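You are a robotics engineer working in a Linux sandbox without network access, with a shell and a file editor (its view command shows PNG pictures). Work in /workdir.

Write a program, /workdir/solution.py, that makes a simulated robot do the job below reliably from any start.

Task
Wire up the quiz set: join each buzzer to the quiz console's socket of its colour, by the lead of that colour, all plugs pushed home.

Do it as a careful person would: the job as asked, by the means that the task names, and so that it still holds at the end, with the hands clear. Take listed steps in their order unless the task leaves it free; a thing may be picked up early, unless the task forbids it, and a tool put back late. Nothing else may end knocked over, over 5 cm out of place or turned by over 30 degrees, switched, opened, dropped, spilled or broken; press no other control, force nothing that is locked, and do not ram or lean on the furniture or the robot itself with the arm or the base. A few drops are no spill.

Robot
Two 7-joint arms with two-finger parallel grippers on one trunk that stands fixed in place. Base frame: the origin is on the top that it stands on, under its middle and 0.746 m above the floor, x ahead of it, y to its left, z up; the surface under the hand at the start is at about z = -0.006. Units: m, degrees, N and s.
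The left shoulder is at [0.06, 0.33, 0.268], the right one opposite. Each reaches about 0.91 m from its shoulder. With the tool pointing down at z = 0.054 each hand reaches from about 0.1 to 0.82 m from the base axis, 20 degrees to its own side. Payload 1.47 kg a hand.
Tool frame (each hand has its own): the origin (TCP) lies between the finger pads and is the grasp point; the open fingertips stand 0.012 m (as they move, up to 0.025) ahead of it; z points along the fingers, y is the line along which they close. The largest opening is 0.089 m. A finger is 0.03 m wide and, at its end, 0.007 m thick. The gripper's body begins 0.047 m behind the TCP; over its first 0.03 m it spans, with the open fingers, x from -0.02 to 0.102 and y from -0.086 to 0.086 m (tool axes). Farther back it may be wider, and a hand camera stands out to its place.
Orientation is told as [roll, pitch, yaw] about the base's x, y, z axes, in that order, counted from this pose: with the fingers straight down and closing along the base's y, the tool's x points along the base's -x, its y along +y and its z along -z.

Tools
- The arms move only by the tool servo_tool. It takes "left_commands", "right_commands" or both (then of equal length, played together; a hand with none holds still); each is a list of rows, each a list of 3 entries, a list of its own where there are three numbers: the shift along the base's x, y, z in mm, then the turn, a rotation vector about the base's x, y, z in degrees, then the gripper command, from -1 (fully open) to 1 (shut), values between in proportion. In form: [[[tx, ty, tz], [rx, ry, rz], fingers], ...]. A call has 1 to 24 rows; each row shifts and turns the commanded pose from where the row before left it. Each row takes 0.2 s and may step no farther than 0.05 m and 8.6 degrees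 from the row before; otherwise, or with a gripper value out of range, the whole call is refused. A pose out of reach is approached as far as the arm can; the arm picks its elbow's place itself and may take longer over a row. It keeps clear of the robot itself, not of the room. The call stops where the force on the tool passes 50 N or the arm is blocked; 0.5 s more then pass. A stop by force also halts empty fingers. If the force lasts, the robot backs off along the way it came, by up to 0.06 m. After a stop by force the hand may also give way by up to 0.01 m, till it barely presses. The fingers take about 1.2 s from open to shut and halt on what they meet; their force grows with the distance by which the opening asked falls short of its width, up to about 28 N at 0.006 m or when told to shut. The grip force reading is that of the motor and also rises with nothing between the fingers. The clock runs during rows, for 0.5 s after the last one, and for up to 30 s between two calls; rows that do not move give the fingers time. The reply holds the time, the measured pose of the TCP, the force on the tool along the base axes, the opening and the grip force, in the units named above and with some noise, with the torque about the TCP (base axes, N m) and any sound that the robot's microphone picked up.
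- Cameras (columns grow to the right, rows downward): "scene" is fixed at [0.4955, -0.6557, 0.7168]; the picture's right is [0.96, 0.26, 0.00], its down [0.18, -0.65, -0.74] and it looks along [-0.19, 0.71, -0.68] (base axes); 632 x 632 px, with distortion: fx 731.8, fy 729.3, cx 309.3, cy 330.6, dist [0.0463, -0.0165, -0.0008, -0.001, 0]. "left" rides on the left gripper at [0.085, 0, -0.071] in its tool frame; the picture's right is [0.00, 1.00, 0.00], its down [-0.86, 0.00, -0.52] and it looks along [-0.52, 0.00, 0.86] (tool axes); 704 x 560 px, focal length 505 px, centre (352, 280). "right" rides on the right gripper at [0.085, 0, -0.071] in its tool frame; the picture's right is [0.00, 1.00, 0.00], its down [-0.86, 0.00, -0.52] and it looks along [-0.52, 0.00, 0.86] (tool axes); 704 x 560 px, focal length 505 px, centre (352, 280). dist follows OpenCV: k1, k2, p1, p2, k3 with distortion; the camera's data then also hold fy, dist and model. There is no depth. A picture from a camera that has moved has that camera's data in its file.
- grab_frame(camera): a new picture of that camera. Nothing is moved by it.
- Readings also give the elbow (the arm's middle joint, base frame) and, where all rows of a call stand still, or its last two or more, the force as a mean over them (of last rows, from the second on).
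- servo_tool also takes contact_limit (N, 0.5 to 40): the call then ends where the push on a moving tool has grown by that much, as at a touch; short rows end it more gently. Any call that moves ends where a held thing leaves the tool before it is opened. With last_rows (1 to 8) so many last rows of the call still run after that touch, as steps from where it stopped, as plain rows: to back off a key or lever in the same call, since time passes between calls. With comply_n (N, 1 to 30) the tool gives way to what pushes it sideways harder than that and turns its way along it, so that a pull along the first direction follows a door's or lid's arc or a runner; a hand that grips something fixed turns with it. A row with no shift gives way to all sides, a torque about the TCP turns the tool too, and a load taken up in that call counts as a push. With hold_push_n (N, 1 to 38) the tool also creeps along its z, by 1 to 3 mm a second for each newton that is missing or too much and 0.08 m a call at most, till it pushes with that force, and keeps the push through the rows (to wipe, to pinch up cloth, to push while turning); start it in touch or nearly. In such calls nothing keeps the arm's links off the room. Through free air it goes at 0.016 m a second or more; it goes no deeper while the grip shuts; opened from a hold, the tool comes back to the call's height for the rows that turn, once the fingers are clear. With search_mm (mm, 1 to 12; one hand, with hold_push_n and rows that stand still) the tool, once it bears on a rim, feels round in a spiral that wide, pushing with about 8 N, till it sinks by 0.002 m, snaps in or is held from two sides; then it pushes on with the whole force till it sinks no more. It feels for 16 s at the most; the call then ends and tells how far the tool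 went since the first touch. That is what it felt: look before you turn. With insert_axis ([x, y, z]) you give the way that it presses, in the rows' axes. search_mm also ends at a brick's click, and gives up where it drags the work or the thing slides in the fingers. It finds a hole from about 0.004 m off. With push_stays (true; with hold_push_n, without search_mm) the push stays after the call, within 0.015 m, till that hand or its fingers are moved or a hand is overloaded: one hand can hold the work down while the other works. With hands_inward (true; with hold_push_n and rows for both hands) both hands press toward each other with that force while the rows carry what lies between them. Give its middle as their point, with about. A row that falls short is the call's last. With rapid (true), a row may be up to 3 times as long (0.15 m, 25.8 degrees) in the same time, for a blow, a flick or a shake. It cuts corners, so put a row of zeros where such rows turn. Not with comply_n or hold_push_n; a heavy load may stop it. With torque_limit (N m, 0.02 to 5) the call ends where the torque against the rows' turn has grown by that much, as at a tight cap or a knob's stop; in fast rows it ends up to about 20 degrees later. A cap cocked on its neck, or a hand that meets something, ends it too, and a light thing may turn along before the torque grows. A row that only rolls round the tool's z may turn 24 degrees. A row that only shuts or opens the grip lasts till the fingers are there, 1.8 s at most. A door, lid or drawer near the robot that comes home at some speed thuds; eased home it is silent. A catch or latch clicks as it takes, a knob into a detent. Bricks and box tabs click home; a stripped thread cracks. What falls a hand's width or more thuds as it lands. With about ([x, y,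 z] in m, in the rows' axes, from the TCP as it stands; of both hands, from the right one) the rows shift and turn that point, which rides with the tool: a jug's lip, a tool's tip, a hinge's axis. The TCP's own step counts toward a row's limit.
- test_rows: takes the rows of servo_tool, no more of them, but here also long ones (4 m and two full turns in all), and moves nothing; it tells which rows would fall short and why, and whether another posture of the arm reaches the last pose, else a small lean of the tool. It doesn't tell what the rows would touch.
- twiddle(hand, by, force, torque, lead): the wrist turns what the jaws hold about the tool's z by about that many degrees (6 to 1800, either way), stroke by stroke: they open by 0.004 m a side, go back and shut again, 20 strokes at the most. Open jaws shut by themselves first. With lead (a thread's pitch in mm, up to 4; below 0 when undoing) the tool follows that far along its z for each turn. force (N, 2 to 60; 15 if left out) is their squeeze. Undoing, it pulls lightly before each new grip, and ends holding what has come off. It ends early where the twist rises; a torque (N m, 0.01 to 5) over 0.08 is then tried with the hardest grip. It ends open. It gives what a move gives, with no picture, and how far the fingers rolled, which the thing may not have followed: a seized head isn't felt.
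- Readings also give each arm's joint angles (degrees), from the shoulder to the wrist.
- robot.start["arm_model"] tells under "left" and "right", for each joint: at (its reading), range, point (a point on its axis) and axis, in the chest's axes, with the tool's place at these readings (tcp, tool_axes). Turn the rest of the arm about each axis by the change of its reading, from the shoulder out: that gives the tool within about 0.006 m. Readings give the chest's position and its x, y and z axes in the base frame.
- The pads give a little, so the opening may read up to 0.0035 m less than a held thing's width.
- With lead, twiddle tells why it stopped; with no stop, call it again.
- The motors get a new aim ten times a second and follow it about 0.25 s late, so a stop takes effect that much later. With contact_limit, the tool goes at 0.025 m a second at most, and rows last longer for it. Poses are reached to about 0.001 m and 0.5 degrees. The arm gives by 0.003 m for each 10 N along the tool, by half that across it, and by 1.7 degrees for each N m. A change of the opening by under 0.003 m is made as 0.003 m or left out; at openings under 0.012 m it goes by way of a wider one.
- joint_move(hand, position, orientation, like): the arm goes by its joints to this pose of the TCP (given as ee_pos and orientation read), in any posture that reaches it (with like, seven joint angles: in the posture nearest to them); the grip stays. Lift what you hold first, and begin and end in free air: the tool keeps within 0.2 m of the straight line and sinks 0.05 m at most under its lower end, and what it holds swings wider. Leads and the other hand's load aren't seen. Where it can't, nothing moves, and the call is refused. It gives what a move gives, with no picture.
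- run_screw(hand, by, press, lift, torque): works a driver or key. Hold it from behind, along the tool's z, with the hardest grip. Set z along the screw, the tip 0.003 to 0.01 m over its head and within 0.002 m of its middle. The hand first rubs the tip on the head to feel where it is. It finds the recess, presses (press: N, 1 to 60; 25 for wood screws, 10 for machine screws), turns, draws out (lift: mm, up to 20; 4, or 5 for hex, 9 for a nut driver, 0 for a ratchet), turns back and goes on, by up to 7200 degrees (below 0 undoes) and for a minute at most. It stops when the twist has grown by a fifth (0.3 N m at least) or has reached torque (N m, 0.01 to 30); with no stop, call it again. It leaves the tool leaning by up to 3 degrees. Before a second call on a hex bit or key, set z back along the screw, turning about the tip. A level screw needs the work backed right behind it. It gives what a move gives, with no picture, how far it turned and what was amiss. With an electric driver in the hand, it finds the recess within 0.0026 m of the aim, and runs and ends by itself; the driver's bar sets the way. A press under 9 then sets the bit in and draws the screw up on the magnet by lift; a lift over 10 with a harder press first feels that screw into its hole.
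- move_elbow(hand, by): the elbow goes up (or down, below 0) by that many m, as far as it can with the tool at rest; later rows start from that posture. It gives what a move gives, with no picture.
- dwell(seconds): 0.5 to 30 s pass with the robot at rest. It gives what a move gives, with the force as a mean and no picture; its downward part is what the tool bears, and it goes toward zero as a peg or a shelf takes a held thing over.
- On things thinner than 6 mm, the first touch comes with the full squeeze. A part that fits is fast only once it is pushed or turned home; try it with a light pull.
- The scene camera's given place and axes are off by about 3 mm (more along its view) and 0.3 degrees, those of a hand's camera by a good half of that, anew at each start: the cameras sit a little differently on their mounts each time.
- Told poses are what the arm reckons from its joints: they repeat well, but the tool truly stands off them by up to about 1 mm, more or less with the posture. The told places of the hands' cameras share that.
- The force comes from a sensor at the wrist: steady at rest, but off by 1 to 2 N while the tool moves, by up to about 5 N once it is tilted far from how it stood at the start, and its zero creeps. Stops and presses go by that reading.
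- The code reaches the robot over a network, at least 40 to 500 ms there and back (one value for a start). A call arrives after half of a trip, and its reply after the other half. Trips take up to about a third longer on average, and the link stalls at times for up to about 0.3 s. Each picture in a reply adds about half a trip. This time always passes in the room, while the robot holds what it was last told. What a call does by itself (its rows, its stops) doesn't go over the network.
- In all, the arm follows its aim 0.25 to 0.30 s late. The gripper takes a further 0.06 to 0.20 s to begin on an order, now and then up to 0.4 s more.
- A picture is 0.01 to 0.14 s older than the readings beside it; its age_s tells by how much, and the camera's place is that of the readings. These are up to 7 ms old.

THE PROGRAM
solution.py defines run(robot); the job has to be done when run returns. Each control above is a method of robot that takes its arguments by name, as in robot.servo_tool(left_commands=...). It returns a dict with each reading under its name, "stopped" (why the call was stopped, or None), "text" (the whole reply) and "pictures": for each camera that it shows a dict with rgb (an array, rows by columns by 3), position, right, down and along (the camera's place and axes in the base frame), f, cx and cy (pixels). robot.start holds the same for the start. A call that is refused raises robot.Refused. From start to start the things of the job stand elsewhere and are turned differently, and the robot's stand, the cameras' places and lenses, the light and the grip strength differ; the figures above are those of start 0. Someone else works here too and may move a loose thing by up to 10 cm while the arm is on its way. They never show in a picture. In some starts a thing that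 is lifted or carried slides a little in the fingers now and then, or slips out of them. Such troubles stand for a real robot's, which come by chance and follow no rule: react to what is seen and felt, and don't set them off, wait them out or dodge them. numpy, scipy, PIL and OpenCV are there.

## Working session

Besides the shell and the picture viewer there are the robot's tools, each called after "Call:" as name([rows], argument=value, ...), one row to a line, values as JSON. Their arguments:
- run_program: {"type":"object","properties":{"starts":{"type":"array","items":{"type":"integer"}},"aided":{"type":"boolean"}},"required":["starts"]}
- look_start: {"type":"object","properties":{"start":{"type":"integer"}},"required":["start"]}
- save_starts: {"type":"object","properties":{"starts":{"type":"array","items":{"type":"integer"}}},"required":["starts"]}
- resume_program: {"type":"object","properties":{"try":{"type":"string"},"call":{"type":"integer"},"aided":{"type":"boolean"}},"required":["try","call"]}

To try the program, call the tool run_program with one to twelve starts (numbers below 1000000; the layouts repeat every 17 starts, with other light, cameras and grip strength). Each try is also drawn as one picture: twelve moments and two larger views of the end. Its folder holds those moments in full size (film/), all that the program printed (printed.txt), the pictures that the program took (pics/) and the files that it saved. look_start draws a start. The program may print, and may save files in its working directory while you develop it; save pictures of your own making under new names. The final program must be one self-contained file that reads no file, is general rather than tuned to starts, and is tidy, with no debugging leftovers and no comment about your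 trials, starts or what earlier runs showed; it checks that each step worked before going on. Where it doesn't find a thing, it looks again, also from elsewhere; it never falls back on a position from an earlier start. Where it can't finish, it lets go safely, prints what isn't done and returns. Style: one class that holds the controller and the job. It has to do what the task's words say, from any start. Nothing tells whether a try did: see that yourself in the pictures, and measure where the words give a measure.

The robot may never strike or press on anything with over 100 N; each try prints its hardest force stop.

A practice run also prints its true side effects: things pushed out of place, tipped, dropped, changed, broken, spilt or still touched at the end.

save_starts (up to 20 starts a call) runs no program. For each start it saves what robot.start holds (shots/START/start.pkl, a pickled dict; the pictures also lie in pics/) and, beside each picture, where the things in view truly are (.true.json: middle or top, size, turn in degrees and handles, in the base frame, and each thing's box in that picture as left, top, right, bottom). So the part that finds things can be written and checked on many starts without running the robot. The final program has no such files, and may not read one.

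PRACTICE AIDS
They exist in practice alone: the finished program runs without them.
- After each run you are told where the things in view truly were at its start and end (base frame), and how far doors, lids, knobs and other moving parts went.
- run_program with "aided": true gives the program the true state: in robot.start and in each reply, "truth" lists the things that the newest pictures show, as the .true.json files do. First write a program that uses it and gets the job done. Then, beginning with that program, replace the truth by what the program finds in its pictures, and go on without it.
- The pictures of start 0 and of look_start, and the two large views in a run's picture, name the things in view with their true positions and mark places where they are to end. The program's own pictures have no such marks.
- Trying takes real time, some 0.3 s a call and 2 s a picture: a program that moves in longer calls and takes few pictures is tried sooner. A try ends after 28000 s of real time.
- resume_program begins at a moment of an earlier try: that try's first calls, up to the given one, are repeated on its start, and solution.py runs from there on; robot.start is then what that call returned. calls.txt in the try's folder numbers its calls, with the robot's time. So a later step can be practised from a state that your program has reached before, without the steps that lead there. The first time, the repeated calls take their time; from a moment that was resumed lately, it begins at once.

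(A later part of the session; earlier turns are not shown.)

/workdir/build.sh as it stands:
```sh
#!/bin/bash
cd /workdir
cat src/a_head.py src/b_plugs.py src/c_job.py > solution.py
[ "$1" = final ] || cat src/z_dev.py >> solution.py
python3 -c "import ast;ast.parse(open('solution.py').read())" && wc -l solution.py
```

```bash
cd /workdir && ./build.sh final && sed -n 1,620p solution.py
```

```text
1683 solution.py
"""Wires up a quiz set: each buzzer to the console's socket of its colour.

Lengths are in metres and angles in radians unless a name says otherwise.
A hand's pose is [x, y, z, tilt about x, tilt about y, yaw]; its yaw is not
wrapped, so that it also tells how far the wrist is wound.
"""
from collections import namedtuple
from contextlib import suppress
from itertools import groupby, product
from types import SimpleNamespace as Record

import cv2
import numpy as np
from scipy.optimize import least_squares, minimize
from scipy.spatial.transform import Rotation

HANDS = ("left", "right")
COLOURS = ("red", "yellow", "green", "blue")
DEG = np.pi / 180
UP = np.array([0.0, 0.0, 1.0])
TOOL_DOWN = np.diag([-1.0, 1.0, -1.0])

# A block that stands on the table: its length runs along the yaw from the foot, its heights up from there.
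Solid = namedtuple("Solid", "foot yaw length half_width heights")

# The robot.
MAST = [Solid(np.zeros(3), 0.0, (-0.11, 0.072), 0.035, (0, 0.122)),
        Solid(np.zeros(3), 0.0, (-0.055, 0.055), 0.055, (0, 0.07)),
        Solid(np.zeros(3), 0.0, (-0.035, 0.035), 0.035, (0, 1.0))]
UPPER_ARM, FOREARM, WRIST_OFFSET, HAND_LENGTH = 0.2977, 0.3512, 0.076, 0.247
ROW_TURN = 8.4 * DEG        # the most that one row of a move turns
FULL_OPENING = 0.0887
FINGER_REACH = 0.0249       # from the TCP to the tips of nearly shut fingers
FINGER_PROFILE = (((0.0, 0.007), (0.018, 0.007)), ((0.018, 0.013), (0.038, 0.013)),      # (from the tip,
                  ((0.036, 0.020), (0.058, 0.038)), ((0.058, 0.038), (0.085, 0.044)))    # thickness)
CAMERA_PLACE = np.array([0.085, 0.0, -0.071])
CAMERA_SLANT = 31.1 * DEG   # of its view against the fingers

# Usual sizes of the things; they are scaled by what is measured.
SOCKET_HEIGHT = 0.028
SOCKET_PITCH = 0.0471
DISC_RADIUS = 0.0133
DOME_HEIGHT = 0.066
DOME_SETBACK = 0.043
PIN_LENGTH, PIN_RADIUS = 0.0277, 0.00305
BARREL_LENGTH, BARREL_RADIUS = 0.028, 0.00705
BOOT_LENGTH, BOOT_RADII = 0.010, (0.00365, 0.0028)
CORD_LENGTH, CORD_RADIUS = 0.47, 0.0023
STIFF_CORD = 0.03           # so short a piece of cord steers its plug
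RADII = {"barrel": BARREL_RADIUS, "pin": PIN_RADIUS, "cord": CORD_RADIUS}

TRAVEL_HEIGHT = 0.12        # of the TCP over the table: the fingers clear the buttons
LOOKING_HEIGHT = 0.135      # for a close look at a plug
PARKING_HEIGHT = 0.24       # higher than a lead reaches
ELBOW_ROOM = 0.21           # how far behind the sockets or past the last buzzer an elbow may go
TIP_CLEARANCE = 0.0007      # of the fingertips over the table as they close
LOOSE_OPENING = 0.028       # of the fingers round a plug that they don't hold
STAND_OFF = 0.03            # from a pin to its socket while the grip is checked
SEAT_TOLERANCE = 0.002      # of the gap seen between a plug and its socket
GRIP_PUSH = 24              # N: the most that a plug is pushed with by friction
HARD_PUSH = 42              # N: the most that it is pushed with from behind
CORD_PULL = 11              # N: the most that a cord is pulled with
REGRASP_COST = 2.0          # of having to lay a plug down and take it again


# ---------------------------------------------------------------- geometry

def unit(vector):
    return vector / np.linalg.norm(vector, axis=-1, keepdims=True)


def heading(yaw):
    return np.stack([np.cos(yaw), np.sin(yaw), 0.0 * yaw], axis=-1)


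def bearing(vector):
    return np.arctan2(vector[1], vector[0])


def wrap(angle):
    return (angle + np.pi) % (2 * np.pi) - np.pi


def apart(a, b):
    """The distance between two points as seen from above."""
    return np.linalg.norm(np.asarray(a)[..., :2] - np.asarray(b)[..., :2], axis=-1)


def turn(rotation_vector):
    return Rotation.from_rotvec(rotation_vector).as_matrix()


def tool_axes(pose):
    return turn([pose[3], pose[4], 0.0]) @ turn(UP * pose[5]) @ TOOL_DOWN


def pose_of(position, axes):
    normal = np.cross(UP, -axes[:, 2])
    tilt = normal / np.sinc(np.arccos(np.clip(-axes[2, 2], -1, 1)) / np.pi)
    return np.array([*position, *tilt[:2], bearing(-(turn(-tilt) @ axes)[:, 0])])


def shifted(pose, shift):
    return pose + np.concatenate([shift, np.zeros(3)])


def at_level(pose, height):
    return shifted(pose, UP * (height - pose[2]))


def block(xs, ys, zs):
    return np.array(list(product(xs, ys, zs)))


def placed(points, origin, yaw):
    """Points that are given along, across and above a heading, in the base frame."""
    return origin + np.asarray(points) @ turn(UP * yaw).T


def distance_to_line(points, corners):
    """How far each point lies from a chain of straight pieces, as seen from above."""
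    starts, steps = corners[:-1, :2], np.diff(corners[:, :2], axis=0)
    offsets = points[:, None, :2] - starts
    shares = np.clip((offsets * steps).sum(axis=2) / ((steps ** 2).sum(axis=1) + 1e-12), 0, 1)
    return np.linalg.norm(offsets - shares[..., None] * steps, axis=2).min(axis=1)


def hand_blocks(opening):
    """The gripper and its camera as convex blocks in the tool frame."""
    half = opening / 2
    tip = FINGER_REACH - 0.013 * (opening / FULL_OPENING) ** 3
    sections = [[((-0.021, 0.021), (-0.045, 0.045), -0.047), ((-0.038, 0.038), (-0.055, 0.055), -0.120)],
                [((0.066, 0.104), (-0.022, 0.022), -0.046), ((0.066, 0.104), (-0.022, 0.022), -0.095)]]
    for side, (lower, upper) in product((-1, 1), FINGER_PROFILE):
        sections.append([((-0.015, 0.015), (side * half, side * (half + thickness)), tip - back)
                         for back, thickness in (lower, upper)])
    return np.array([np.vstack([block(xs, ys, (z,)) for xs, ys, z in pair]) for pair in sections])


def hand_points(opening, pose):
    """Points all over the gripper at a pose."""
    shares = np.array([(1 - share, share) for share in np.linspace(0, 1, 5)])
    weights = np.einsum("ai,bj,ck->abcijk", shares, shares, shares).reshape(-1, 8)
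    return pose[:3] + (weights @ hand_blocks(opening)).reshape(-1, 3) @ tool_axes(pose).T


def meets(solid, points, margin):
    """Whether any of the points lies in or under a solid."""
    x, y, z = ((points - solid.foot) @ turn(UP * solid.yaw)).T
    return ((x > solid.length[0] - margin) & (x < solid.length[1] + margin)
            & (abs(y) < solid.half_width + margin) & (z < solid.heights[1] + margin)).any()


def elbow_ahead(wrist):
    """How far an upright elbow stands ahead of its shoulder, with the wrist at this place from there."""
    length = np.linalg.norm(wrist)
    cosine = (UPPER_ARM ** 2 + length ** 2 - FOREARM ** 2) / (2 * UPPER_ARM * length)
    return UPPER_ARM * np.cos(np.arcsin(wrist[2] / length) + np.arccos(np.clip(cosine, -1, 1)))


def other_hand(hand):
    return HANDS[1 - HANDS.index(hand)]


# ---------------------------------------------------------------- pictures

def make_view(picture):
    """A picture as an ideal pinhole camera would have taken it."""
    lens = np.array([[picture["f"], 0, picture["cx"]],
                     [0, picture.get("fy", picture["f"]), picture["cy"]], [0, 0, 1.0]])
    rgb = np.ascontiguousarray(picture["rgb"][..., :3])
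    if picture.get("dist") is not None:
        rgb = cv2.undistort(rgb, lens, np.array(picture["dist"], float))
    axes = np.array([picture[name] for name in ("right", "down", "along")], float)
    return Record(rgb=rgb.astype(np.float32), eye=np.array(picture["position"], float), matrix=lens @ axes,
                  focal=lens[0, 0], middle=lens[:2, 2])


def project(view, points):
    image = (points - view.eye) @ view.matrix.T
    return image[..., :2] / np.maximum(image[..., 2:], 1e-3)


def rays(view, pixels):
    return unit(np.insert(np.asarray(pixels, float), 2, 1.0, axis=-1) @ np.linalg.inv(view.matrix).T)


def meet_plane(eye, directions, point, normal):
    return eye + directions * ((point - eye) @ normal / (directions @ normal))[..., None]


def at_height(view, pixels, height):
    return meet_plane(view.eye, rays(view, pixels), UP * height, UP)


def sample(image, pixels, outside=0.0):
    """The image's values at these pixels, interpolated."""
    flat = np.asarray(pixels, np.float32).reshape(-1, 2)
    grid = np.resize(flat, (-(-len(flat) // 1024), 1024, 2)) if len(flat) > 1024 else flat[None]
    values = cv2.remap(image, grid, None, cv2.INTER_LINEAR, borderValue=(outside,) * 4)
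    return values.reshape(-1, *image.shape[2:])[:len(flat)].reshape(np.shape(pixels)[:-1] + image.shape[2:])


def ramp(values, low, high):
    return np.clip((values - low) / (high - low), 0, 1).astype(np.float32)


def strength(rgb, colour):
    """How much of a colour there is; about nought on black and grey."""
    weights = {"red": (1, -1.4, 0), "yellow": (0, 1, -1), "green": (-1, 1, 0), "blue": (-1, 0, 1)}
    return rgb @ np.float32(weights[colour])


def colour_name(rgb):
    red, green, blue = rgb
    if red < max(green, blue):
        return "green" if green > blue else "blue"
    return "yellow" if green - blue > 0.46 * (red - min(green, blue)) else "red"


def ellipse_points(ellipse, scale, count=72):
    """Points round a centre, on an OpenCV ellipse that is enlarged by each scale."""
    centre, size, degrees = ellipse
    angles = np.arange(count) * 2 * np.pi / count
    ring = np.stack([np.cos(angles), np.sin(angles)], 1) * size / 2 @ turn(UP * degrees * DEG)[:2, :2].T
    return np.array(centre) + np.multiply.outer(scale, ring)


def round_patches(view, colour):
    """Ellipses of one colour on a dark ground."""
    level = cv2.GaussianBlur(strength(view.rgb, colour), (0, 0), 1.0)
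    found = []
    for threshold in np.geomspace(7, 170, 16):
        for outline in cv2.findContours(np.uint8(level > threshold), cv2.RETR_LIST, cv2.CHAIN_APPROX_NONE)[0]:
            if not 50 < len(outline) < 800 or cv2.contourArea(outline, True) > -150:
                continue
            ellipse = centre, size, degrees = cv2.fitEllipse(outline)
            if min(size) < 0.25 * max(size):
                continue
            local = (outline[:, 0] - np.array(centre)) @ turn(UP * degrees * DEG)[:2, :2]
            misfit = np.std(np.linalg.norm(2 * local / size, axis=1))
            if misfit > 0.05:
                continue
            inside, outside = sample(level, ellipse_points(ellipse, np.array([0.7, 1.3])))
            tint = np.median(sample(view.rgb, ellipse_points(ellipse, 0.7)), axis=0)
            if colour_name(tint) == colour and np.percentile(outside, 60) < 0.45 * np.median(inside) < 1.4 * threshold:
                middle = np.median(sample(view.rgb, ellipse_points(ellipse, 0.08)), axis=0)
                found.append(Record(ellipse=ellipse, misfit=misfit, level=level, centre=np.array(centre),
                                    hollow=strength(middle, colour) < 0.5 * np.median(inside)
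                                    and middle.max() < tint.max()))
    patches = []
    for patch in sorted(found, key=lambda each: each.misfit):
        if all(apart(patch.centre, other.centre) > min(other.ellipse[1]) / 2 for other in patches):
            patches.append(patch)
    return patches


def find_domes(view, table):
    """The buzzers' buttons in a picture, as (colour, place)."""
    for colour in COLOURS:
        for patch in round_patches(view, colour):
            rim = at_height(view, ellipse_points(patch.ellipse, 1.0), table + DOME_HEIGHT)
            width, length = sorted(cv2.fitEllipse(np.float32(rim[:, :2] * 1000))[1])
            if 50 < width < 80 and length < 1.5 * width:
                yield colour, rim.mean(axis=0)


def find_discs(view, table):
    """The sockets in a picture, as (colour, rough place, rays to the edge of the coloured disc)."""
    for colour in COLOURS:
        for patch in round_patches(view, colour):
            place = at_height(view, patch.centre, table + SOCKET_HEIGHT)
            rim = rays(view, ellipse_points(patch.ellipse, 1.0))
            radius = np.linalg.norm(rim - rim.mean(axis=0), axis=1).max() * np.linalg.norm(place - view.eye)
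            if not patch.hollow or not 0.75 < radius / DISC_RADIUS < 1.35:
                continue
            spokes = ellipse_points(patch.ellipse, np.linspace(0.8, 1.2, 41))
            profile = sample(patch.level, spokes)
            fall = np.maximum(profile[:-1] - profile[1:], 0) ** 3 + 1e-9
            edge = ((spokes[:-1] + spokes[1:]) / 2 * fall[..., None]).sum(axis=0) / fall.sum(axis=0)[:, None]
            yield colour, place, rays(view, edge)


def fit_disc(sightings, place, yaw):
    """An upright disc through the edges seen from several places: centre, yaw, radius, misfit."""
    def misses(guess):
        edges = [meet_plane(eye, edge, guess[:3], heading(guess[3])) for eye, edge in sightings]
        return np.linalg.norm(np.vstack(edges) - guess[:3], axis=1) - guess[4]

    fit = least_squares(misses, [*place, yaw, DISC_RADIUS], loss="soft_l1", f_scale=2e-4,
                        x_scale=[1e-3, 1e-3, 1e-3, 0.05, 1e-3])
    return fit.x[:3], fit.x[3], fit.x[4], np.median(np.abs(fit.fun))


def covered(view, blocks, margin=2):
    """The pixels that show any of these convex blocks."""
    mask = np.zeros(view.rgb.shape[:2], np.uint8)
    for corners in blocks:
        if ((corners - view.eye) @ view.matrix[2]).min() > 0.01:
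            cv2.fillConvexPoly(mask, cv2.convexHull(np.int32(np.round(project(view, corners)))), 1)
    return cv2.dilate(mask, np.ones((2 * margin + 1,) * 2, np.uint8)) > 0


def table_colour(log_rgb, bare, span):
    """What the table would look like at each pixel with nothing on it; span is 1 cm in pixels."""
    size = log_rgb.shape[1::-1]
    small = (size[0] // 4, size[1] // 4)
    weight = cv2.resize(np.float32(bare), small, interpolation=cv2.INTER_AREA)[..., None]
    total = cv2.resize(log_rgb * bare[..., None], small, interpolation=cv2.INTER_AREA)
    filled = np.median(log_rgb[::8, ::8].reshape(-1, 3), axis=0)
    for blur in (2 * span, span / 3, 0.3):
        filled = ((cv2.GaussianBlur(total, (0, 0), blur) + 0.02 * filled)
                  / (cv2.GaussianBlur(weight, (0, 0), blur)[..., None] + 0.02))
    ground = cv2.medianBlur(np.uint8(np.clip(70 * (filled - 2), 0, 255)), 2 * int(0.7 * span) + 1)
    return cv2.resize(np.float32(ground) / 70 + 2, size, interpolation=cv2.INTER_LINEAR)


def colour_maps(view, hidden, span):
    """For each pixel, how surely it shows each colour, or black, rather than the table."""
    rgb = cv2.GaussianBlur(view.rgb, (0, 0), 0.7)
    log_rgb = np.log(rgb + 8)
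    red, green, blue = np.moveaxis(log_rgb, 2, 0)
    red_hue = ramp((rgb[..., 0] - rgb[..., 1]) / (rgb[..., 0] - rgb.min(axis=2) + 1), 0.5, 0.65)
    maps = {"green": ramp(green - np.maximum(red, blue), 0.02, 0.18),
            "blue": ramp(blue - np.maximum(red, green), 0.02, 0.18)}
    for _ in range(2):
        taken = cv2.dilate(sum(maps.values()), np.ones((3, 3), np.uint8)) > 0.3
        redder, greener, bluer = np.moveaxis(log_rgb - table_colour(log_rgb, ~(hidden | taken), span), 2, 0)
        maps["red"] = ramp(redder - greener, 0.12, 0.30) * ramp(redder, -0.6, -0.3) * red_hue
< truncated lines 331-350 >
...ean(np.maximum(near, veil) - 2 * black * (1 - near), (-50, -46, -42), (-1, 1), 1, outside=0.5)
    total = (barrel + 0.6 * boot + 0.25 * cord - 0.3 * mean(near, (14, 18, 22), (-1, 1), 1)
             - 0.4 * mean(own, (6, 9, 12), (-4.5, 4.5), 2) - 0.3 * mean(own, (-22, -14, -6), (-10, 10), 0)
             - 0.2 * mean(black, (-37, -33), (-7, 7), 0) - 0.3 * mean(own, (-37, -35), (-5.5, 5.5), 0))
    return total, barrel, boot


def find_plugs(view, colour, table, scale):
    """The plugs of a colour that lie on the table, the surest first."""
    stride = max(1, round(0.22 * view.span))
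    thick = cv2.blur(view.maps[colour] * ~view.hidden, (round(0.9 * view.span),) * 2)[::stride, ::stride]
    seeds = np.argwhere(thick > 0.62)[:, ::-1] * stride
    if not len(seeds):
        return []
    seeds = at_height(view, seeds[::len(seeds) // 1500 + 1], table + BARREL_RADIUS * scale)
    yaws = np.arange(36) * 10 * DEG
    fronts = seeds[:, None] + heading(yaws) * BARREL_LENGTH * scale / 2
    totals = plug_marks(view, colour, fronts, yaws, scale)[0]
    plugs = []
    while totals.max() > 0.75 and len(plugs) < 4:
        seed, way = np.unravel_index(totals.argmax(), totals.shape)
        plug = max((fit_plug(view, colour, seeds[seed], yaws[way] + flip, scale) for flip in (0, np.pi)),
                   key=lambda each: each.sureness)
        axis = plug_line(plug, scale, *np.linspace(0, -BARREL_LENGTH, 5))
        totals[distance_to_line(seeds, axis) < 0.009] = 0
        totals[seed] = 0
        if plug.sureness > 1.0 and sample(np.float32(view.hidden), project(view, axis), outside=1.0).mean() < 0.3:
            plugs.append(plug)
    return sorted(plugs, key=lambda plug: -plug.sureness)


def fit_plug(view, colour, middle, yaw, scale):
    """The lying plug near this place and heading that best fits first the colours, then the edges."""
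    shifts = block(np.linspace(-0.004, 0.004, 9), np.linspace(-0.002, 0.002, 7), (0,))
    middles, yaws = placed(shifts, middle, yaw), yaw + np.linspace(-12, 12, 9) * DEG
    half = BARREL_LENGTH * scale / 2
    total, barrel, boot = plug_marks(view, colour, middles[:, None] + half * heading(yaws), yaws, scale)
    weights = np.exp(40 * (total - total.max()))
    weights /= weights.sum()
    match = edge_match(view, scale, without=("back", "tip"))

    def score(rows):
        return match(np.insert(rows[:, :2], 2, middle[2], axis=1) + half * heading(rows[:, 2]), heading(rows[:, 2]))

    start = [*(weights.sum(axis=1) @ middles)[:2], weights.sum(axis=0) @ yaws]
    (x, y, yaw), edges = climb(score, start, [0.0005, 0.0005, 1.5 * DEG])
    whole = (weights * barrel).sum() > 0.53 and (weights * boot).sum() > 0.2
    return Record(colour=colour, front=np.array([x, y, middle[2]]) + half * heading(yaw), yaw=yaw, view=view,
                  length=CORD_LENGTH, sureness=whole * (total.max() + 0.8 * (edges - 1.2)))


def plug_outline():
    """Points on a plug's edges, a pair for each: along the axis, radius, angle from the side that faces the eye.

    The pairs all run the same way round what has the plug's colour.
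    """
    back, edges = -BARREL_LENGTH, []

    def add(name, sense, along, radius, degrees):
        line = np.stack(np.broadcast_arrays(along, radius, np.multiply(degrees, DEG)), axis=1)
        edges.extend((name, point, point + 0.01 * sense * step) for point, step in zip(line, np.gradient(line, axis=0)))

    for side in (-1, 1):
        add("flank", side, np.linspace(back + 0.002, -0.002, 12), BARREL_RADIUS, side * 87)
        add("pin", side, np.linspace(0.008, PIN_LENGTH - 0.002, 7), PIN_RADIUS, side * 88)
        add("boot", side, np.linspace(back - 0.001, back - 0.009, 8), np.linspace(*BOOT_RADII, 8), side * 89)
        add("back", -side, back + 0.0003, BARREL_RADIUS - 0.0001, side * np.linspace(88, 135, 9))
    add("front", -1, -0.0002, BARREL_RADIUS - 0.0001, np.linspace(-65, 65, 18))
    add("collar", 1, back, BOOT_RADII[0], np.linspace(-75, 75, 12))
    add("collar", -1, back - BOOT_LENGTH, CORD_RADIUS, np.linspace(-50, 50, 6))
    add("tip", -1, PIN_LENGTH, 0.7 * PIN_RADIUS, np.linspace(-45, 45, 8))
    return np.array([edge[0] for edge in edges]), np.array([edge[1:] for edge in edges])


OUTLINE_PARTS, OUTLINE = plug_outline()


def outline_pixels(view, fronts, axes, scale, outline):
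    """Where a plug's edges show in the picture, for each of several poses."""
    to_eye = view.eye - fronts
    facing = unit(to_eye - (to_eye * axes).sum(axis=-1, keepdims=True) * axes)
    along, radius, angle = np.moveaxis(outline, -1, 0)
    local = scale * np.stack([along, radius * np.cos(angle), radius * np.sin(angle)], axis=-1)
    frames = np.stack([axes, facing, np.cross(axes, facing)], axis=1)
    return project(view, fronts[:, None, None] + local @ frames[:, None])


def edge_strength(view, blur=1.2):
    """A function that tells how well curves, given as pairs of close pixels, lie on the picture's edges."""
    image = cv2.GaussianBlur(np.sqrt(view.rgb), (0, 0), blur)
    slopes = [cv2.Sobel(image, cv2.CV_32F, *order, ksize=1) * blur for order in ((1, 0), (0, 1))]

    def strength_along(pixels):
        run = unit(pixels[:, :, 1] - pixels[:, :, 0])
        across = sample(slopes[0], pixels[:, :, 0]) * run[..., 1:] - sample(slopes[1], pixels[:, :, 0]) * run[..., :1]
        return np.sqrt(np.linalg.norm(across, axis=-1)).mean(axis=-1)
    return strength_along


def edge_match(view, scale, blur=1.2, without=()):
    """A function that tells how well plugs in given poses lie on the picture's edges."""
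    outline, along = OUTLINE[~np.isin(OUTLINE_PARTS, without)], edge_strength(view, blur)
    return lambda fronts, axes: along(outline_pixels(view, fronts, axes, scale, outline))


def climb(score, start, steps, rounds=5):
    """The best of ever finer grids round a start; score takes rows of parameters."""
    best = np.array(start, float)
    grid = np.array(list(product((0, -1, 1, -2, 2), repeat=len(best)))) * steps
    for level in range(rounds):
        trials = best + grid * 0.6 ** level
        scores = score(trials)
        best = trials[scores.argmax()]
    return best, scores.max()


def trace_cord(view, colour, start, yaw):
    """Points 5 mm apart along a cord, from a start on, as far as it is plain to see."""
    level = cv2.GaussianBlur(view.maps[colour] * ~view.hidden, (0, 0), 0.12 * view.span)
    kinks, bends = block(np.linspace(-20, 20, 11) * DEG, np.linspace(-12, 12, 7) * DEG, (0,)).T[:2]
    points = [start]
    for _ in range(64):
        yaws = yaw + kinks[:, None] + bends[:, None] * np.arange(4)
        arcs = points[-1] + 0.005 * np.cumsum(heading(yaws), axis=1)
        arcs[..., 2] = max(view.table + CORD_RADIUS, points[-1][2] - 0.0007)
        scores = sample(level, project(view, arcs)) @ [0.35, 0.25, 0.2, 0.2] - 0.1 * (abs(kinks) + abs(bends))
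        if scores.max() < 0.3:
            break
        points.append(arcs[scores.argmax(), 0])
        yaw = yaws[scores.argmax(), 0]
    return np.array(points)


def shows(view, colour, points):
    """How well a picture shows a colour along each line of points."""
    return sample(view.maps[colour], project(view, points)).mean(axis=-1)


def longest_cord(view, colour):
    """The longest piece of a cord that can be traced in a picture."""
    pixels = np.argwhere(cv2.blur(view.maps[colour] * ~view.hidden, (3, 3)) > 0.8)[:, ::-1]
    seeds, yaws, pieces = at_height(view, pixels, view.table + CORD_RADIUS), np.arange(18) * 10 * DEG, []
    while len(seeds) and len(pieces) < 12:
        seed = seeds[len(seeds) // 2]
        yaw = yaws[shows(view, colour, seed + heading(yaws)[:, None] * np.linspace(-0.012, 0.012, 9)[:, None]).argmax()]
        behind, ahead = (trace_cord(view, colour, seed, way) for way in (yaw + np.pi, yaw))
        pieces.append(np.vstack([behind[:0:-1], ahead]))
        seeds = seeds[apart(seeds[:, None], pieces[-1]).min(axis=1) > 0.012]
    return max(pieces, key=len, default=[])


def cord_only(view, colour, front, yaw, cord, length, sureness):
    """A plug that can only be taken by its cord, since no more of it is seen; length is what is known of the cord's."""
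    return Record(view=view, colour=colour, front=front, yaw=yaw, cord=cord, length=length, sureness=sureness,
                  earlier=[], holds={"barrel": [], "pin": []})


def cord_anew(plug, view, middle):
    """A plug as known before, with its cord laid over what a new picture shows of it round a place."""
    piece = plug.cord[apart(plug.cord, middle) < 0.03][:, None] + 0.0015 * heading(np.arange(4) * np.pi / 2)
    shifts = block(*[np.arange(-0.012, 0.0121, 0.001)] * 2, (view.table - plug.view.table,))
    scores = shows(view, plug.colour, piece.reshape(-1, 3) + shifts[:, None]) - 10 * apart(shifts, (0, 0))
    shift = shifts[scores.argmax()]
    return cord_only(view, plug.colour, plug.front + shift, plug.yaw, plug.cord + shift, plug.length, plug.sureness)


def clutter(plug, scale, offsets, height, unseen):
    """At how many of these places from a plug's front its picture shows other things, if they are at this height."""
    view = plug.view
    pixels = project(view, offsets + [*plug.front[:2], view.table + height])
    hidden = unseen and (sample(np.float32(view.hidden), pixels, outside=1.0) > 0.5).sum()
    taken = sample(view.things, pixels) > 0.5
    points = at_height(view, pixels[taken], plug.front[2] - 0.003)
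    own = distance_to_line(points, plug_line(plug, scale, 0.002, 0.002 - BARREL_LENGTH)) < BARREL_RADIUS * scale + 0.002
    own |= distance_to_line(points, np.vstack([plug_line(plug, scale, PIN_LENGTH), plug.cord])) < 0.0048
    along = (points - plug.front) @ heading(plug.yaw)
    own &= (sample(view.maps[plug.colour], pixels)[taken] > 0.4) | (along > -0.003) | (along < -0.037)
    return int((~own).sum() + hidden)


def crowding(plug, others, scale, middle, yaw, opening, heights):
    """How many mm² of other things lie where the fingers come down and close, by every picture of the plug."""
    across = opening / 2 + FINGER_PROFILE[0][0][1] + 0.002
    footprint = placed(block(np.arange(-0.017, 0.0171, 0.001), np.arange(-across, across, 0.001), (0,)), middle, yaw)
    most = sum((distance_to_line(footprint, plug_line(other, scale, PIN_LENGTH, -0.037)) < PIN_RADIUS * scale).sum()
               for other in others if apart(other.front, middle) < 0.08)
    offsets = (footprint - plug.front) * [1, 1, 0]
    for height in heights:
        if (seen := clutter(plug, scale, offsets, height, unseen=False)) > most:
            most = max(most, min([seen] + [clutter(old, scale, offsets, height, unseen=True) for old in plug.earlier]))
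    return most


def plug_line(plug, scale, *along):
    return plug.front + scale * np.outer(along, heading(plug.yaw))


def same_plug(one, other):
    return one.colour == other.colour and apart(one.front, other.front) < 0.012


def seat_gap(view, socket, place, scale):
    """How far the plug in a socket stands off the socket's disc; None if no plug is in it."""
    shifts = block(np.arange(-0.026, 0.0041, 0.001), np.arange(-0.002, 0.0021, 0.001), (0,))
    fronts = placed(shifts, place, socket.yaw)
    _, barrel, boot = plug_marks(view, socket.colour, fronts, np.full(len(fronts), socket.yaw), scale)
    match, along = edge_match(view, scale, without=("pin", "tip")), edge_strength(view)
    axes = np.tile(heading(socket.yaw), (len(fronts), 1))
    best = (barrel + 0.6 * boot + 0.3 * match(fronts, axes)).argmax()
    if barrel[best] < 0.55 or boot[best] < 0.2:
        return None
    angles = np.linspace(-110, 110, 45)[:, None] * DEG + [0, 0.01]
    rim = placed(socket.radius * np.stack([0 * angles, np.sin(angles), np.cos(angles)], axis=-1), 0, socket.yaw)

    def places(rows):
        return placed(np.insert(rows, 2, 0, axis=1), place, socket.yaw)

    plug, _ = climb(lambda rows: match(places(rows), axes[:len(rows)]), shifts[best, :2], [0.0005, 0.0005])
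    disc, _ = climb(lambda rows: along(project(view, places(rows)[:, None, None] + rim)),
                    [0, plug[1]], [0.0007, 0.0004])
    return disc[0] - plug[0]


def purity(view, colour):
    return cv2.GaussianBlur(strength(view.rgb, colour) / (view.rgb.sum(axis=2) + 30), (0, 0), 0.7)


def held_axes(dips):
    """The direction of a held plug in the tool frame."""
    return np.stack([-np.cos(dips), 0 * dips, np.sin(dips)], axis=-1)


def fit_held(view, colour, pose, front, dip, scale):
    """How a plug that is expected so sits in the fingers: its barrel's front, its dip, and how sure that is."""
    axes, level = tool_axes(pose), purity(view, colour)
    fronts = front * [1, 0, 1] + np.outer(np.arange(-7, 7.1, 0.5) / 1000, [0, 1, 0])
    barrels = fronts[:, None] + block(np.linspace(0, 0.03, 13), np.linspace(-0.006, 0.006, 13), (-0.003,))
    levels = sample(level, project(view, pose[:3] + barrels @ axes.T))
    best = np.maximum(levels, 0).mean(axis=1).argmax()
    front, level = fronts[best], np.clip(level / max(0.05, np.percentile(levels[best], 75)), -0.5, 1)

    def scorer(blur):
        soft = cv2.GaussianBlur(level, (0, 0), blur)
        slopes = [cv2.Sobel(soft, cv2.CV_32F, *order, ksize=1) * blur for order in ((1, 0), (0, 1))]
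        match = edge_match(view, scale, blur, without=("flank",))

        def score(rows, parts=("back", "front", "collar"), others=1.0):
            fronts, ways = pose[:3] + rows[:, :3] @ axes.T, held_axes(rows[:, 3]) @ axes.T
            pixels = outline_pixels(view, fronts, ways, scale, OUTLINE[np.isin(OUTLINE_PARTS, parts)])
            run = unit(pixels[:, :, 1] - pixels[:, :, 0])
            inward = sample(slopes[0], pixels[:, :, 0]) * run[..., 1] - sample(slopes[1], pixels[:, :, 0]) * run[..., 0]
            return (np.tanh(3 * inward).mean(axis=1)
                    + others * (0.6 * match(fronts, ways) - 0.08 * np.log1p(((rows[:, 2] - front[2]) / 0.0015) ** 2)))
        return score

    rows = np.array(list(product(np.arange(-10, 16.1, 1) / 1000, (-0.0005, 0.0005), np.arange(-7.5, 6.1, 1.5) / 1000,
                                 np.arange(-18, 31, 3) * DEG))) + [*front, dip]
    score, rough = scorer(1.2), rows[np.argsort(-scorer(3.0)(rows))[:4]]
    fit, _ = max((climb(score, row, [0.0007, 0.0007, 0.0007, 1.5 * DEG]) for row in rough), key=lambda each: each[1])
    return fit[:3], fit[3], min(score(fit[None], parts, 0.0)[0] for parts in (["front"], ["collar"]))


def cord_on_pin(view, pose, front, dip, scale):
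    """Whether a cord hangs over the pin of a held plug."""
    along = np.arange(0.0075, PIN_LENGTH * scale - 0.006, 0.001)
    line = front + np.outer(along, held_axes(dip)) - 0.004 * UP
    points = line[:, None] + np.outer(np.linspace(-0.004, 0.004, 9), [0, 1, 0])
    pixels = project(view, pose[:3] + points @ tool_axes(pose).T)
    return any(np.percentile(sample(purity(view, colour), pixels), 20, axis=1).max() > least
               for colour, least in (("red", 0.15), ("yellow", 0.22), ("green", 0.08), ("blue", 0.1)))
```

Call:
run_program(starts=[1071,1072,1073,1074,1075,1076,1077,1078,1079,1080,1081,1082], aided=false)

```text
start 1071: the program ran to its end; ended at 715 s after 350 calls; force stops 0; side effects: none; picture: runs/030_start1071/film.png
truly, at the start (base frame, m): yellow lead middle [0.247, 0.342, -0.004]; yellow plug middle [0.393, 0.335, 0.001], turned -73.0 degrees; yellow plug middle [0.351, 0.408, 0.001], turned -93.0 degrees; red lead middle [0.338, 0.21, -0.004]; red plug middle [0.461, 0.197, 0.001], turned -89.0 degrees; red plug middle [0.484, 0.216, 0.001], turned -92.0 degrees; blue lead middle [0.215, 0.04, -0.001]; blue plug middle [0.35, 0.103, 0.001], turned -76.0 degrees; blue plug middle [0.319, 0.047, 0.001], turned -68.0 degrees; green lead middle [0.25, -0.051, -0.003]; green plug middle [0.405, -0.118, 0.001], turned -111.0 degrees; green plug middle [0.31, -0.119, 0.001], turned -120.0 degrees
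truly, at the end (base frame, m): yellow lead middle [0.362, 0.233, 0.004]; yellow plug middle [0.492, 0.17, 0.022], turned -93.0 degrees; yellow plug middle [0.497, 0.299, 0.022], turned -93.0 degrees; red lead middle [0.376, 0.285, 0.006]; red plug middle [0.49, 0.123, 0.022], turned -93.0 degrees; red plug middle [0.503, 0.434, 0.022], turned -93.0 degrees; blue lead middle [0.365, -0.061, 0.011]; blue plug middle [0.472, -0.235, 0.022], turned -93.0 degrees; blue plug middle [0.488, 0.076, 0.022], turned 87.0 degrees; green lead middle [0.355, -0.02, 0.006]; green plug middle [0.486, 0.028, 0.022], turned -93.0 degrees; green plug middle [0.478, -0.1, 0.022], turned -93.0 degrees
All eight plugs are home.

start 1072: the program ran to its end; ended at 573 s after 344 calls; force stops 0; side effects: none; picture: runs/030_start1072/film.png
truly, at the start (base frame, m): yellow lead middle [0.727, 0.207, -0.004]; yellow plug middle [0.667, 0.12, 0.001], turned -174.0 degrees; yellow plug middle [0.758, 0.04, 0.001], turned -172.0 degrees; red lead middle [0.429, 0.122, -0.003]; red plug middle [0.445, -0.011, 0.001], turned -158.0 degrees; red plug middle [0.51, 0.018, 0.001], turned -156.0 degrees; blue lead middle [0.295, 0.11, -0.003]; blue plug middle [0.382, 0.018, 0.001], turned -155.0 degrees; blue plug middle [0.328, -0.019, 0.001], turned -150.0 degrees; green lead middle [0.187, 0.157, -0.002]; green plug middle [0.18, 0.043, 0.001], turned 141.0 degrees; green plug middle [0.136, 0.031, 0.001], turned 178.0 degrees
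truly, at the end (base frame, m): yellow lead middle [0.574, 0.05, 0.005]; yellow plug middle [0.516, -0.087, 0.022], turned -175.0 degrees; yellow plug middle [0.645, -0.075, 0.022], turned -175.0 degrees; red lead middle [0.579, 0.012, 0.006]; red plug middle [0.469, -0.091, 0.022], turned -175.0 degrees; red plug middle [0.779, -0.063, 0.022], turned -175.0 degrees; blue lead middle [0.28, 0.0, 0.005]; blue plug middle [0.422, -0.095, 0.022], turned -175.0 degrees; blue plug middle [0.112, -0.12, 0.022], turned -176.0 degrees; green lead middle [0.281, 0.023, 0.004]; green plug middle [0.375, -0.099, 0.022], turned -175.0 degrees; green plug middle [0.246, -0.109, 0.022], turned -175.0 degrees
All eight plugs are home.

start 1073: the program ran to its end; ended at 513 s after 306 calls; force stops 0; side effects: none; picture: runs/030_start1073/film.png
truly, at the start (base frame, m): yellow lead middle [0.238, 0.098, -0.004]; yellow plug middle [0.32, 0.118, 0.0], turned -28.0 degrees; yellow plug middle [0.364, 0.216, 0.0], turned -45.0 degrees; red lead middle [0.264, -0.022, -0.001]; red plug middle [0.341, 0.014, 0.0], turned -49.0 degrees; red plug middle [0.401, 0.081, 0.0], turned -45.0 degrees; blue lead middle [0.269, -0.1, -0.004]; blue plug middle [0.395, -0.048, 0.0], turned -74.0 degrees; blue plug middle [0.403, -0.127, 0.0], turned -84.0 degrees; green lead middle [0.26, -0.266, -0.004]; green plug middle [0.386, -0.277, 0.0], turned -124.0 degrees; green plug middle [0.377, -0.357, 0.0], turned -105.0 degrees
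truly, at the end (base frame, m): yellow lead middle [0.325, 0.088, 0.005]; yellow plug middle [0.44, 0.155, 0.023], turned -85.0 degrees; red lead middle [0.321, 0.117, 0.007]; red plug middle [0.429, 0.29, 0.023], turned -85.0 degrees; blue lead middle [0.352, -0.215, 0.007]; blue plug middle [0.483, -0.378, 0.023], turned -86.0 degrees; green lead middle [0.335, -0.203, 0.002]
All eight plugs are home.

start 1074: the program ran to its end; ended at 620 s after 312 calls; force stops 0; side effects: none; picture: runs/030_start1074/film.png
truly, at the start (base frame, m): yellow lead middle [0.245, 0.312, -0.006]; yellow plug middle [0.402, 0.274, -0.001], turned -84.0 degrees; yellow plug middle [0.348, 0.354, -0.001], turned -97.0 degrees; red lead middle [0.233, 0.107, -0.006]; red plug middle [0.347, 0.03, -0.001], turned -105.0 degrees; red plug middle [0.363, 0.103, -0.001], turned -114.0 degrees; blue lead middle [0.224, -0.023, -0.004]; blue plug middle [0.362, -0.021, -0.001], turned -104.0 degrees; blue plug middle [0.335, -0.048, -0.001], turned -87.0 degrees; green lead middle [0.241, -0.33, -0.006]; green plug middle [0.387, -0.276, -0.001], turned -88.0 degrees; green plug middle [0.358, -0.383, -0.001], turned -80.0 degrees
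truly, at the end (base frame, m): yellow lead middle [0.29, 0.138, 0.003]; yellow plug middle [0.427, 0.198, 0.022], turned -93.0 degrees; red lead middle [0.308, 0.182, 0.001]; red plug middle [0.433, 0.333, 0.022], turned -92.0 degrees; blue lead middle [0.291, -0.173, 0.003]; blue plug middle [0.402, -0.336, 0.022], turned -93.0 degrees; green lead middle [0.277, -0.131, 0.003]; green plug middle [0.414, -0.078, 0.022], turned -92.0 degrees; green plug middle [0.409, -0.201, 0.022], turned -93.0 degrees
All eight plugs are home.

start 1075: the program ran to its end; ended at 606 s after 325 calls; force stops 0; side effects: none; picture: runs/030_start1075/film.png
truly, at the start (base frame, m): yellow lead middle [0.162, 0.154, -0.007]; yellow plug middle [0.289, 0.119, -0.002], turned -94.0 degrees; yellow plug middle [0.28, 0.194, -0.002], turned -94.0 degrees; red lead middle [0.334, -0.012, -0.007]; red plug middle [0.444, -0.083, -0.002], turned -111.0 degrees; red plug middle [0.469, -0.018, -0.002], turned -110.0 degrees; blue lead middle [0.236, -0.295, -0.007]; blue plug middle [0.343, -0.277, -0.002], turned -99.0 degrees; blue plug middle [0.373, -0.304, -0.002], turned -83.0 degrees; green lead middle [0.267, -0.533, -0.007]; green plug middle [0.396, -0.423, -0.002], turned -65.0 degrees; green plug middle [0.364, -0.528, -0.002], turned -42.0 degrees
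truly, at the end (base frame, m): yellow lead middle [0.355, 0.0, 0.002]; yellow plug middle [0.476, -0.077, 0.019], turned -95.0 degrees; yellow plug middle [0.486, 0.052, 0.019], turned -95.0 degrees; red lead middle [0.37, 0.037, 0.0]; red plug middle [0.472, -0.124, 0.019], turned -95.0 degrees; red plug middle [0.498, 0.186, 0.019], turned -95.0 degrees; blue lead middle [0.34, -0.314, 0.0]; blue plug middle [0.468, -0.171, 0.019], turned -94.0 degrees; blue plug middle [0.441, -0.481, 0.019], turned -95.0 degrees; green lead middle [0.384, -0.24, 0.023]; green plug middle [0.464, -0.218, 0.019], turned -95.0 degrees; green plug middle [0.452, -0.347, 0.019], turned -95.0 degrees
All eight plugs are home.

start 1076: the program ran to its end; ended at 599 s after 371 calls; force stops 0; side effects: none; picture: runs/030_start1076/film.png
truly, at the start (base frame, m): yellow lead middle [0.27, 0.429, 0.002]; yellow plug middle [0.389, 0.309, 0.007], turned -128.0 degrees; yellow plug middle [0.344, 0.406, 0.007], turned -145.0 degrees; red lead middle [0.239, 0.158, 0.004]; red plug middle [0.363, 0.154, 0.007], turned -70.0 degrees; red plug middle [0.362, 0.189, 0.007], turned -88.0 degrees; blue lead middle [0.241, 0.02, 0.002]; blue plug middle [0.377, 0.056, 0.007], turned -87.0 degrees; blue plug middle [0.364, -0.065, 0.007], turned -96.0 degrees; green lead middle [0.219, -0.164, 0.002]; green plug middle [0.305, -0.131, 0.007], turned -94.0 degrees; green plug middle [0.374, -0.14, 0.007], turned -64.0 degrees
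truly, at the end (base frame, m): yellow lead middle [0.333, 0.23, 0.011]; yellow plug middle [0.453, 0.149, 0.029], turned -96.0 degrees; yellow plug middle [0.466, 0.275, 0.029], turned -96.0 degrees; red lead middle [0.347, 0.264, 0.011]; red plug middle [0.448, 0.1, 0.029], turned -97.0 degrees; red plug middle [0.48, 0.409, 0.029], turned -96.0 degrees; blue lead middle [0.308, -0.087, 0.014]; blue plug middle [0.443, 0.051, 0.029], turned -96.0 degrees; blue plug middle [0.41, -0.257, 0.029], turned -96.0 degrees; green lead middle [0.322, -0.056, 0.012]; green plug middle [0.438, 0.003, 0.029], turned -96.0 degrees
All eight plugs are home.

start 1077: the program ran to its end; ended at 895 s after 447 calls; force stops 0; side effects: none; picture: runs/030_start1077/film.png
truly, at the start (base frame, m): yellow lead middle [0.777, -0.038, -0.003]; yellow plug middle [0.806, -0.194, 0.002], turned -140.0 degrees; yellow plug middle [0.858, -0.111, 0.002], turned -160.0 degrees; red lead middle [0.636, 0.01, -0.002]; red plug middle [0.591, -0.115, 0.002], turned 175.0 degrees; red plug middle [0.661, -0.122, 0.002], turned 176.0 degrees; blue lead middle [0.496, 0.025, -0.001]; blue plug middle [0.517, -0.062, 0.002], turned 153.0 degrees; blue plug middle [0.462, -0.13, 0.002], turned 174.0 degrees; green lead middle [0.206, 0.124, -0.003]; green plug middle [0.235, -0.027, 0.002], turned -175.0 degrees; green plug middle [0.134, 0.015, 0.002], turned 161.0 degrees
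truly, at the end (base frame, m): blue lead middle [0.339, -0.063, 0.006]; blue plug middle [0.175, -0.162, 0.023], turned 175.0 degrees; green lead middle [0.361, -0.05, 0.005]; green plug middle [0.436, -0.187, 0.023], turned 175.0 degrees; green plug middle [0.309, -0.175, 0.023], turned 175.0 degrees
All eight plugs are home.

start 1078: the program ran to its end; ended at 577 s after 305 calls; force stops 0; side effects: none; picture: runs/030_start1078/film.png
truly, at the start (base frame, m): yellow lead middle [0.268, 0.39, -0.004]; yellow plug middle [0.413, 0.344, 0.001], turned -82.0 degrees; yellow plug middle [0.38, 0.443, 0.001], turned -92.0 degrees; red lead middle [0.211, 0.219, -0.004]; red plug middle [0.284, 0.117, 0.001], turned -119.0 degrees; red plug middle [0.341, 0.186, 0.001], turned -126.0 degrees; blue lead middle [0.239, -0.033, -0.001]; blue plug middle [0.35, 0.039, 0.001], turned -71.0 degrees; blue plug middle [0.373, -0.027, 0.001], turned -75.0 degrees; green lead middle [0.27, -0.164, -0.002]; green plug middle [0.369, -0.084, 0.002], turned -78.0 degrees; green plug middle [0.419, -0.22, 0.001], turned -105.0 degrees
truly, at the end (base frame, m): yellow lead middle [0.361, 0.24, 0.004]; yellow plug middle [0.492, 0.285, 0.022], turned -93.0 degrees; red lead middle [0.379, 0.272, 0.004]; red plug middle [0.499, 0.42, 0.022], turned -92.0 degrees; blue lead middle [0.359, -0.083, 0.006]; green lead middle [0.358, -0.054, 0.004]
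All eight plugs are home.

start 1079: the program ran to its end; ended at 695 s after 347 calls; force stops 0; side effects: none; picture: runs/030_start1079/film.png
truly, at the start (base frame, m): yellow lead middle [0.258, 0.277, 0.002]; yellow plug middle [0.382, 0.301, 0.005], turned -65.0 degrees; yellow plug middle [0.363, 0.367, 0.005], turned -63.0 degrees; red lead middle [0.257, 0.215, 0.001]; red plug middle [0.384, 0.181, 0.005], turned -90.0 degrees; red plug middle [0.386, 0.249, 0.005], turned -87.0 degrees; blue lead middle [0.278, 0.054, 0.002]; blue plug middle [0.39, 0.039, 0.005], turned -132.0 degrees; blue plug middle [0.389, -0.063, 0.005], turned -128.0 degrees; green lead middle [0.296, -0.313, 0.001]; green plug middle [0.445, -0.248, 0.005], turned -96.0 degrees; green plug middle [0.413, -0.4, 0.005], turned -104.0 degrees
truly, at the end (base frame, m): yellow lead middle [0.331, 0.197, 0.008]; yellow plug middle [0.44, 0.231, 0.026], turned -84.0 degrees; red lead middle [0.328, 0.195, 0.015]; red plug middle [0.425, 0.366, 0.026], turned -83.0 degrees; blue lead middle [0.365, -0.155, 0.008]; blue plug middle [0.496, -0.301, 0.026], turned -84.0 degrees; green lead middle [0.347, -0.132, 0.009]; green plug middle [0.482, -0.166, 0.026], turned -84.0 degrees
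All eight plugs are home.

start 1080: the program ran to its end; ended at 646 s after 320 calls; force stops 0; side effects: none; picture: runs/030_start1080/film.png
truly, at the start (base frame, m): yellow lead middle [0.191, 0.092, -0.005]; yellow plug middle [0.259, 0.14, -0.001], turned -33.0 degrees; yellow plug middle [0.317, 0.182, -0.001], turned -50.0 degrees; red lead middle [0.273, -0.013, -0.005]; red plug middle [0.407, -0.013, -0.001], turned -87.0 degrees; red plug middle [0.386, 0.046, -0.001], turned -83.0 degrees; blue lead middle [0.218, -0.218, -0.006]; blue plug middle [0.327, -0.129, -0.001], turned -71.0 degrees; blue plug middle [0.358, -0.236, -0.001], turned -71.0 degrees; green lead middle [0.191, -0.504, -0.006]; green plug middle [0.238, -0.388, -0.001], turned -43.0 degrees; green plug middle [0.322, -0.435, -0.001], turned -41.0 degrees
truly, at the end (base frame, m): yellow lead middle [0.311, 0.063, 0.002]; yellow plug middle [0.436, -0.022, 0.021], turned -92.0 degrees; yellow plug middle [0.44, 0.105, 0.021], turned -92.0 degrees; red lead middle [0.322, 0.083, 0.005]; red plug middle [0.435, -0.07, 0.021], turned -92.0 degrees; red plug middle [0.445, 0.24, 0.021], turned -92.0 degrees; blue lead middle [0.312, -0.267, 0.001]; blue plug middle [0.433, -0.119, 0.021], turned -91.0 degrees; blue plug middle [0.422, -0.43, 0.021], turned -92.0 degrees
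All eight plugs are home.

start 1081: the program ran to its end; ended at 625 s after 315 calls; force stops 0; side effects: none; picture: runs/030_start1081/film.png
truly, at the start (base frame, m): yellow lead middle [0.253, 0.359, -0.003]; yellow plug middle [0.334, 0.293, 0.002], turned -93.0 degrees; yellow plug middle [0.425, 0.402, 0.002], turned -90.0 degrees; red lead middle [0.263, 0.12, -0.003]; red plug middle [0.344, 0.007, 0.002], turned -130.0 degrees; red plug middle [0.411, 0.108, 0.002], turned -104.0 degrees; blue lead middle [0.242, -0.153, -0.002]; blue plug middle [0.35, -0.071, 0.002], turned -64.0 degrees; blue plug middle [0.376, -0.142, 0.002], turned -70.0 degrees; green lead middle [0.253, -0.223, -0.003]; green plug middle [0.399, -0.202, 0.002], turned -122.0 degrees; green plug middle [0.352, -0.319, 0.002], turned -120.0 degrees
truly, at the end (base frame, m): yellow lead middle [0.363, 0.164, 0.009]; yellow plug middle [0.462, 0.203, 0.023], turned -91.0 degrees; yellow plug middle [0.461, 0.074, 0.023], turned -91.0 degrees; red lead middle [0.345, 0.18, 0.006]; red plug middle [0.46, 0.026, 0.023], turned -91.0 degrees; red plug middle [0.464, 0.338, 0.023], turned -91.0 degrees; blue lead middle [0.341, -0.173, 0.005]; blue plug middle [0.459, -0.021, 0.023], turned -90.0 degrees; green lead middle [0.324, -0.14, 0.004]; green plug middle [0.459, -0.068, 0.023], turned -91.0 degrees
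All eight plugs are home.

start 1082: the program ran to its end; ended at 597 s after 337 calls; force stops 0; side effects: none; picture: runs/030_start1082/film.png
truly, at the start (base frame, m): yellow lead middle [0.226, 0.342, -0.004]; yellow plug middle [0.402, 0.298, -0.001], turned -94.0 degrees; yellow plug middle [0.298, 0.41, -0.001], turned -111.0 degrees; red lead middle [0.213, 0.201, -0.005]; red plug middle [0.309, 0.157, -0.001], turned -103.0 degrees; red plug middle [0.345, 0.159, -0.001], turned -118.0 degrees; blue lead middle [0.203, -0.123, -0.005]; blue plug middle [0.308, -0.011, -0.001], turned -54.0 degrees; blue plug middle [0.268, -0.072, -0.001], turned -27.0 degrees; green lead middle [0.278, -0.255, -0.005]; green plug middle [0.436, -0.273, -0.001], turned -108.0 degrees; green plug middle [0.354, -0.311, -0.001], turned -95.0 degrees
truly, at the end (base frame, m): yellow lead middle [0.378, 0.114, 0.014]; yellow plug middle [0.465, 0.106, 0.021], turned -89.0 degrees; yellow plug middle [0.462, 0.235, 0.021], turned -89.0 degrees; red lead middle [0.348, 0.206, 0.007]; red plug middle [0.466, 0.059, 0.021], turned -89.0 degrees; red plug middle [0.46, 0.37, 0.021], turned -89.0 degrees; blue lead middle [0.353, -0.144, 0.002]; blue plug middle [0.466, 0.011, 0.021], turned -89.0 degrees; blue plug middle [0.47, -0.3, 0.021], turned -89.0 degrees; green lead middle [0.395, -0.094, 0.024]; green plug middle [0.467, -0.036, 0.021], turned -89.0 degrees; green plug middle [0.468, -0.165, 0.021], turned -90.0 degrees
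All eight plugs are home.
```

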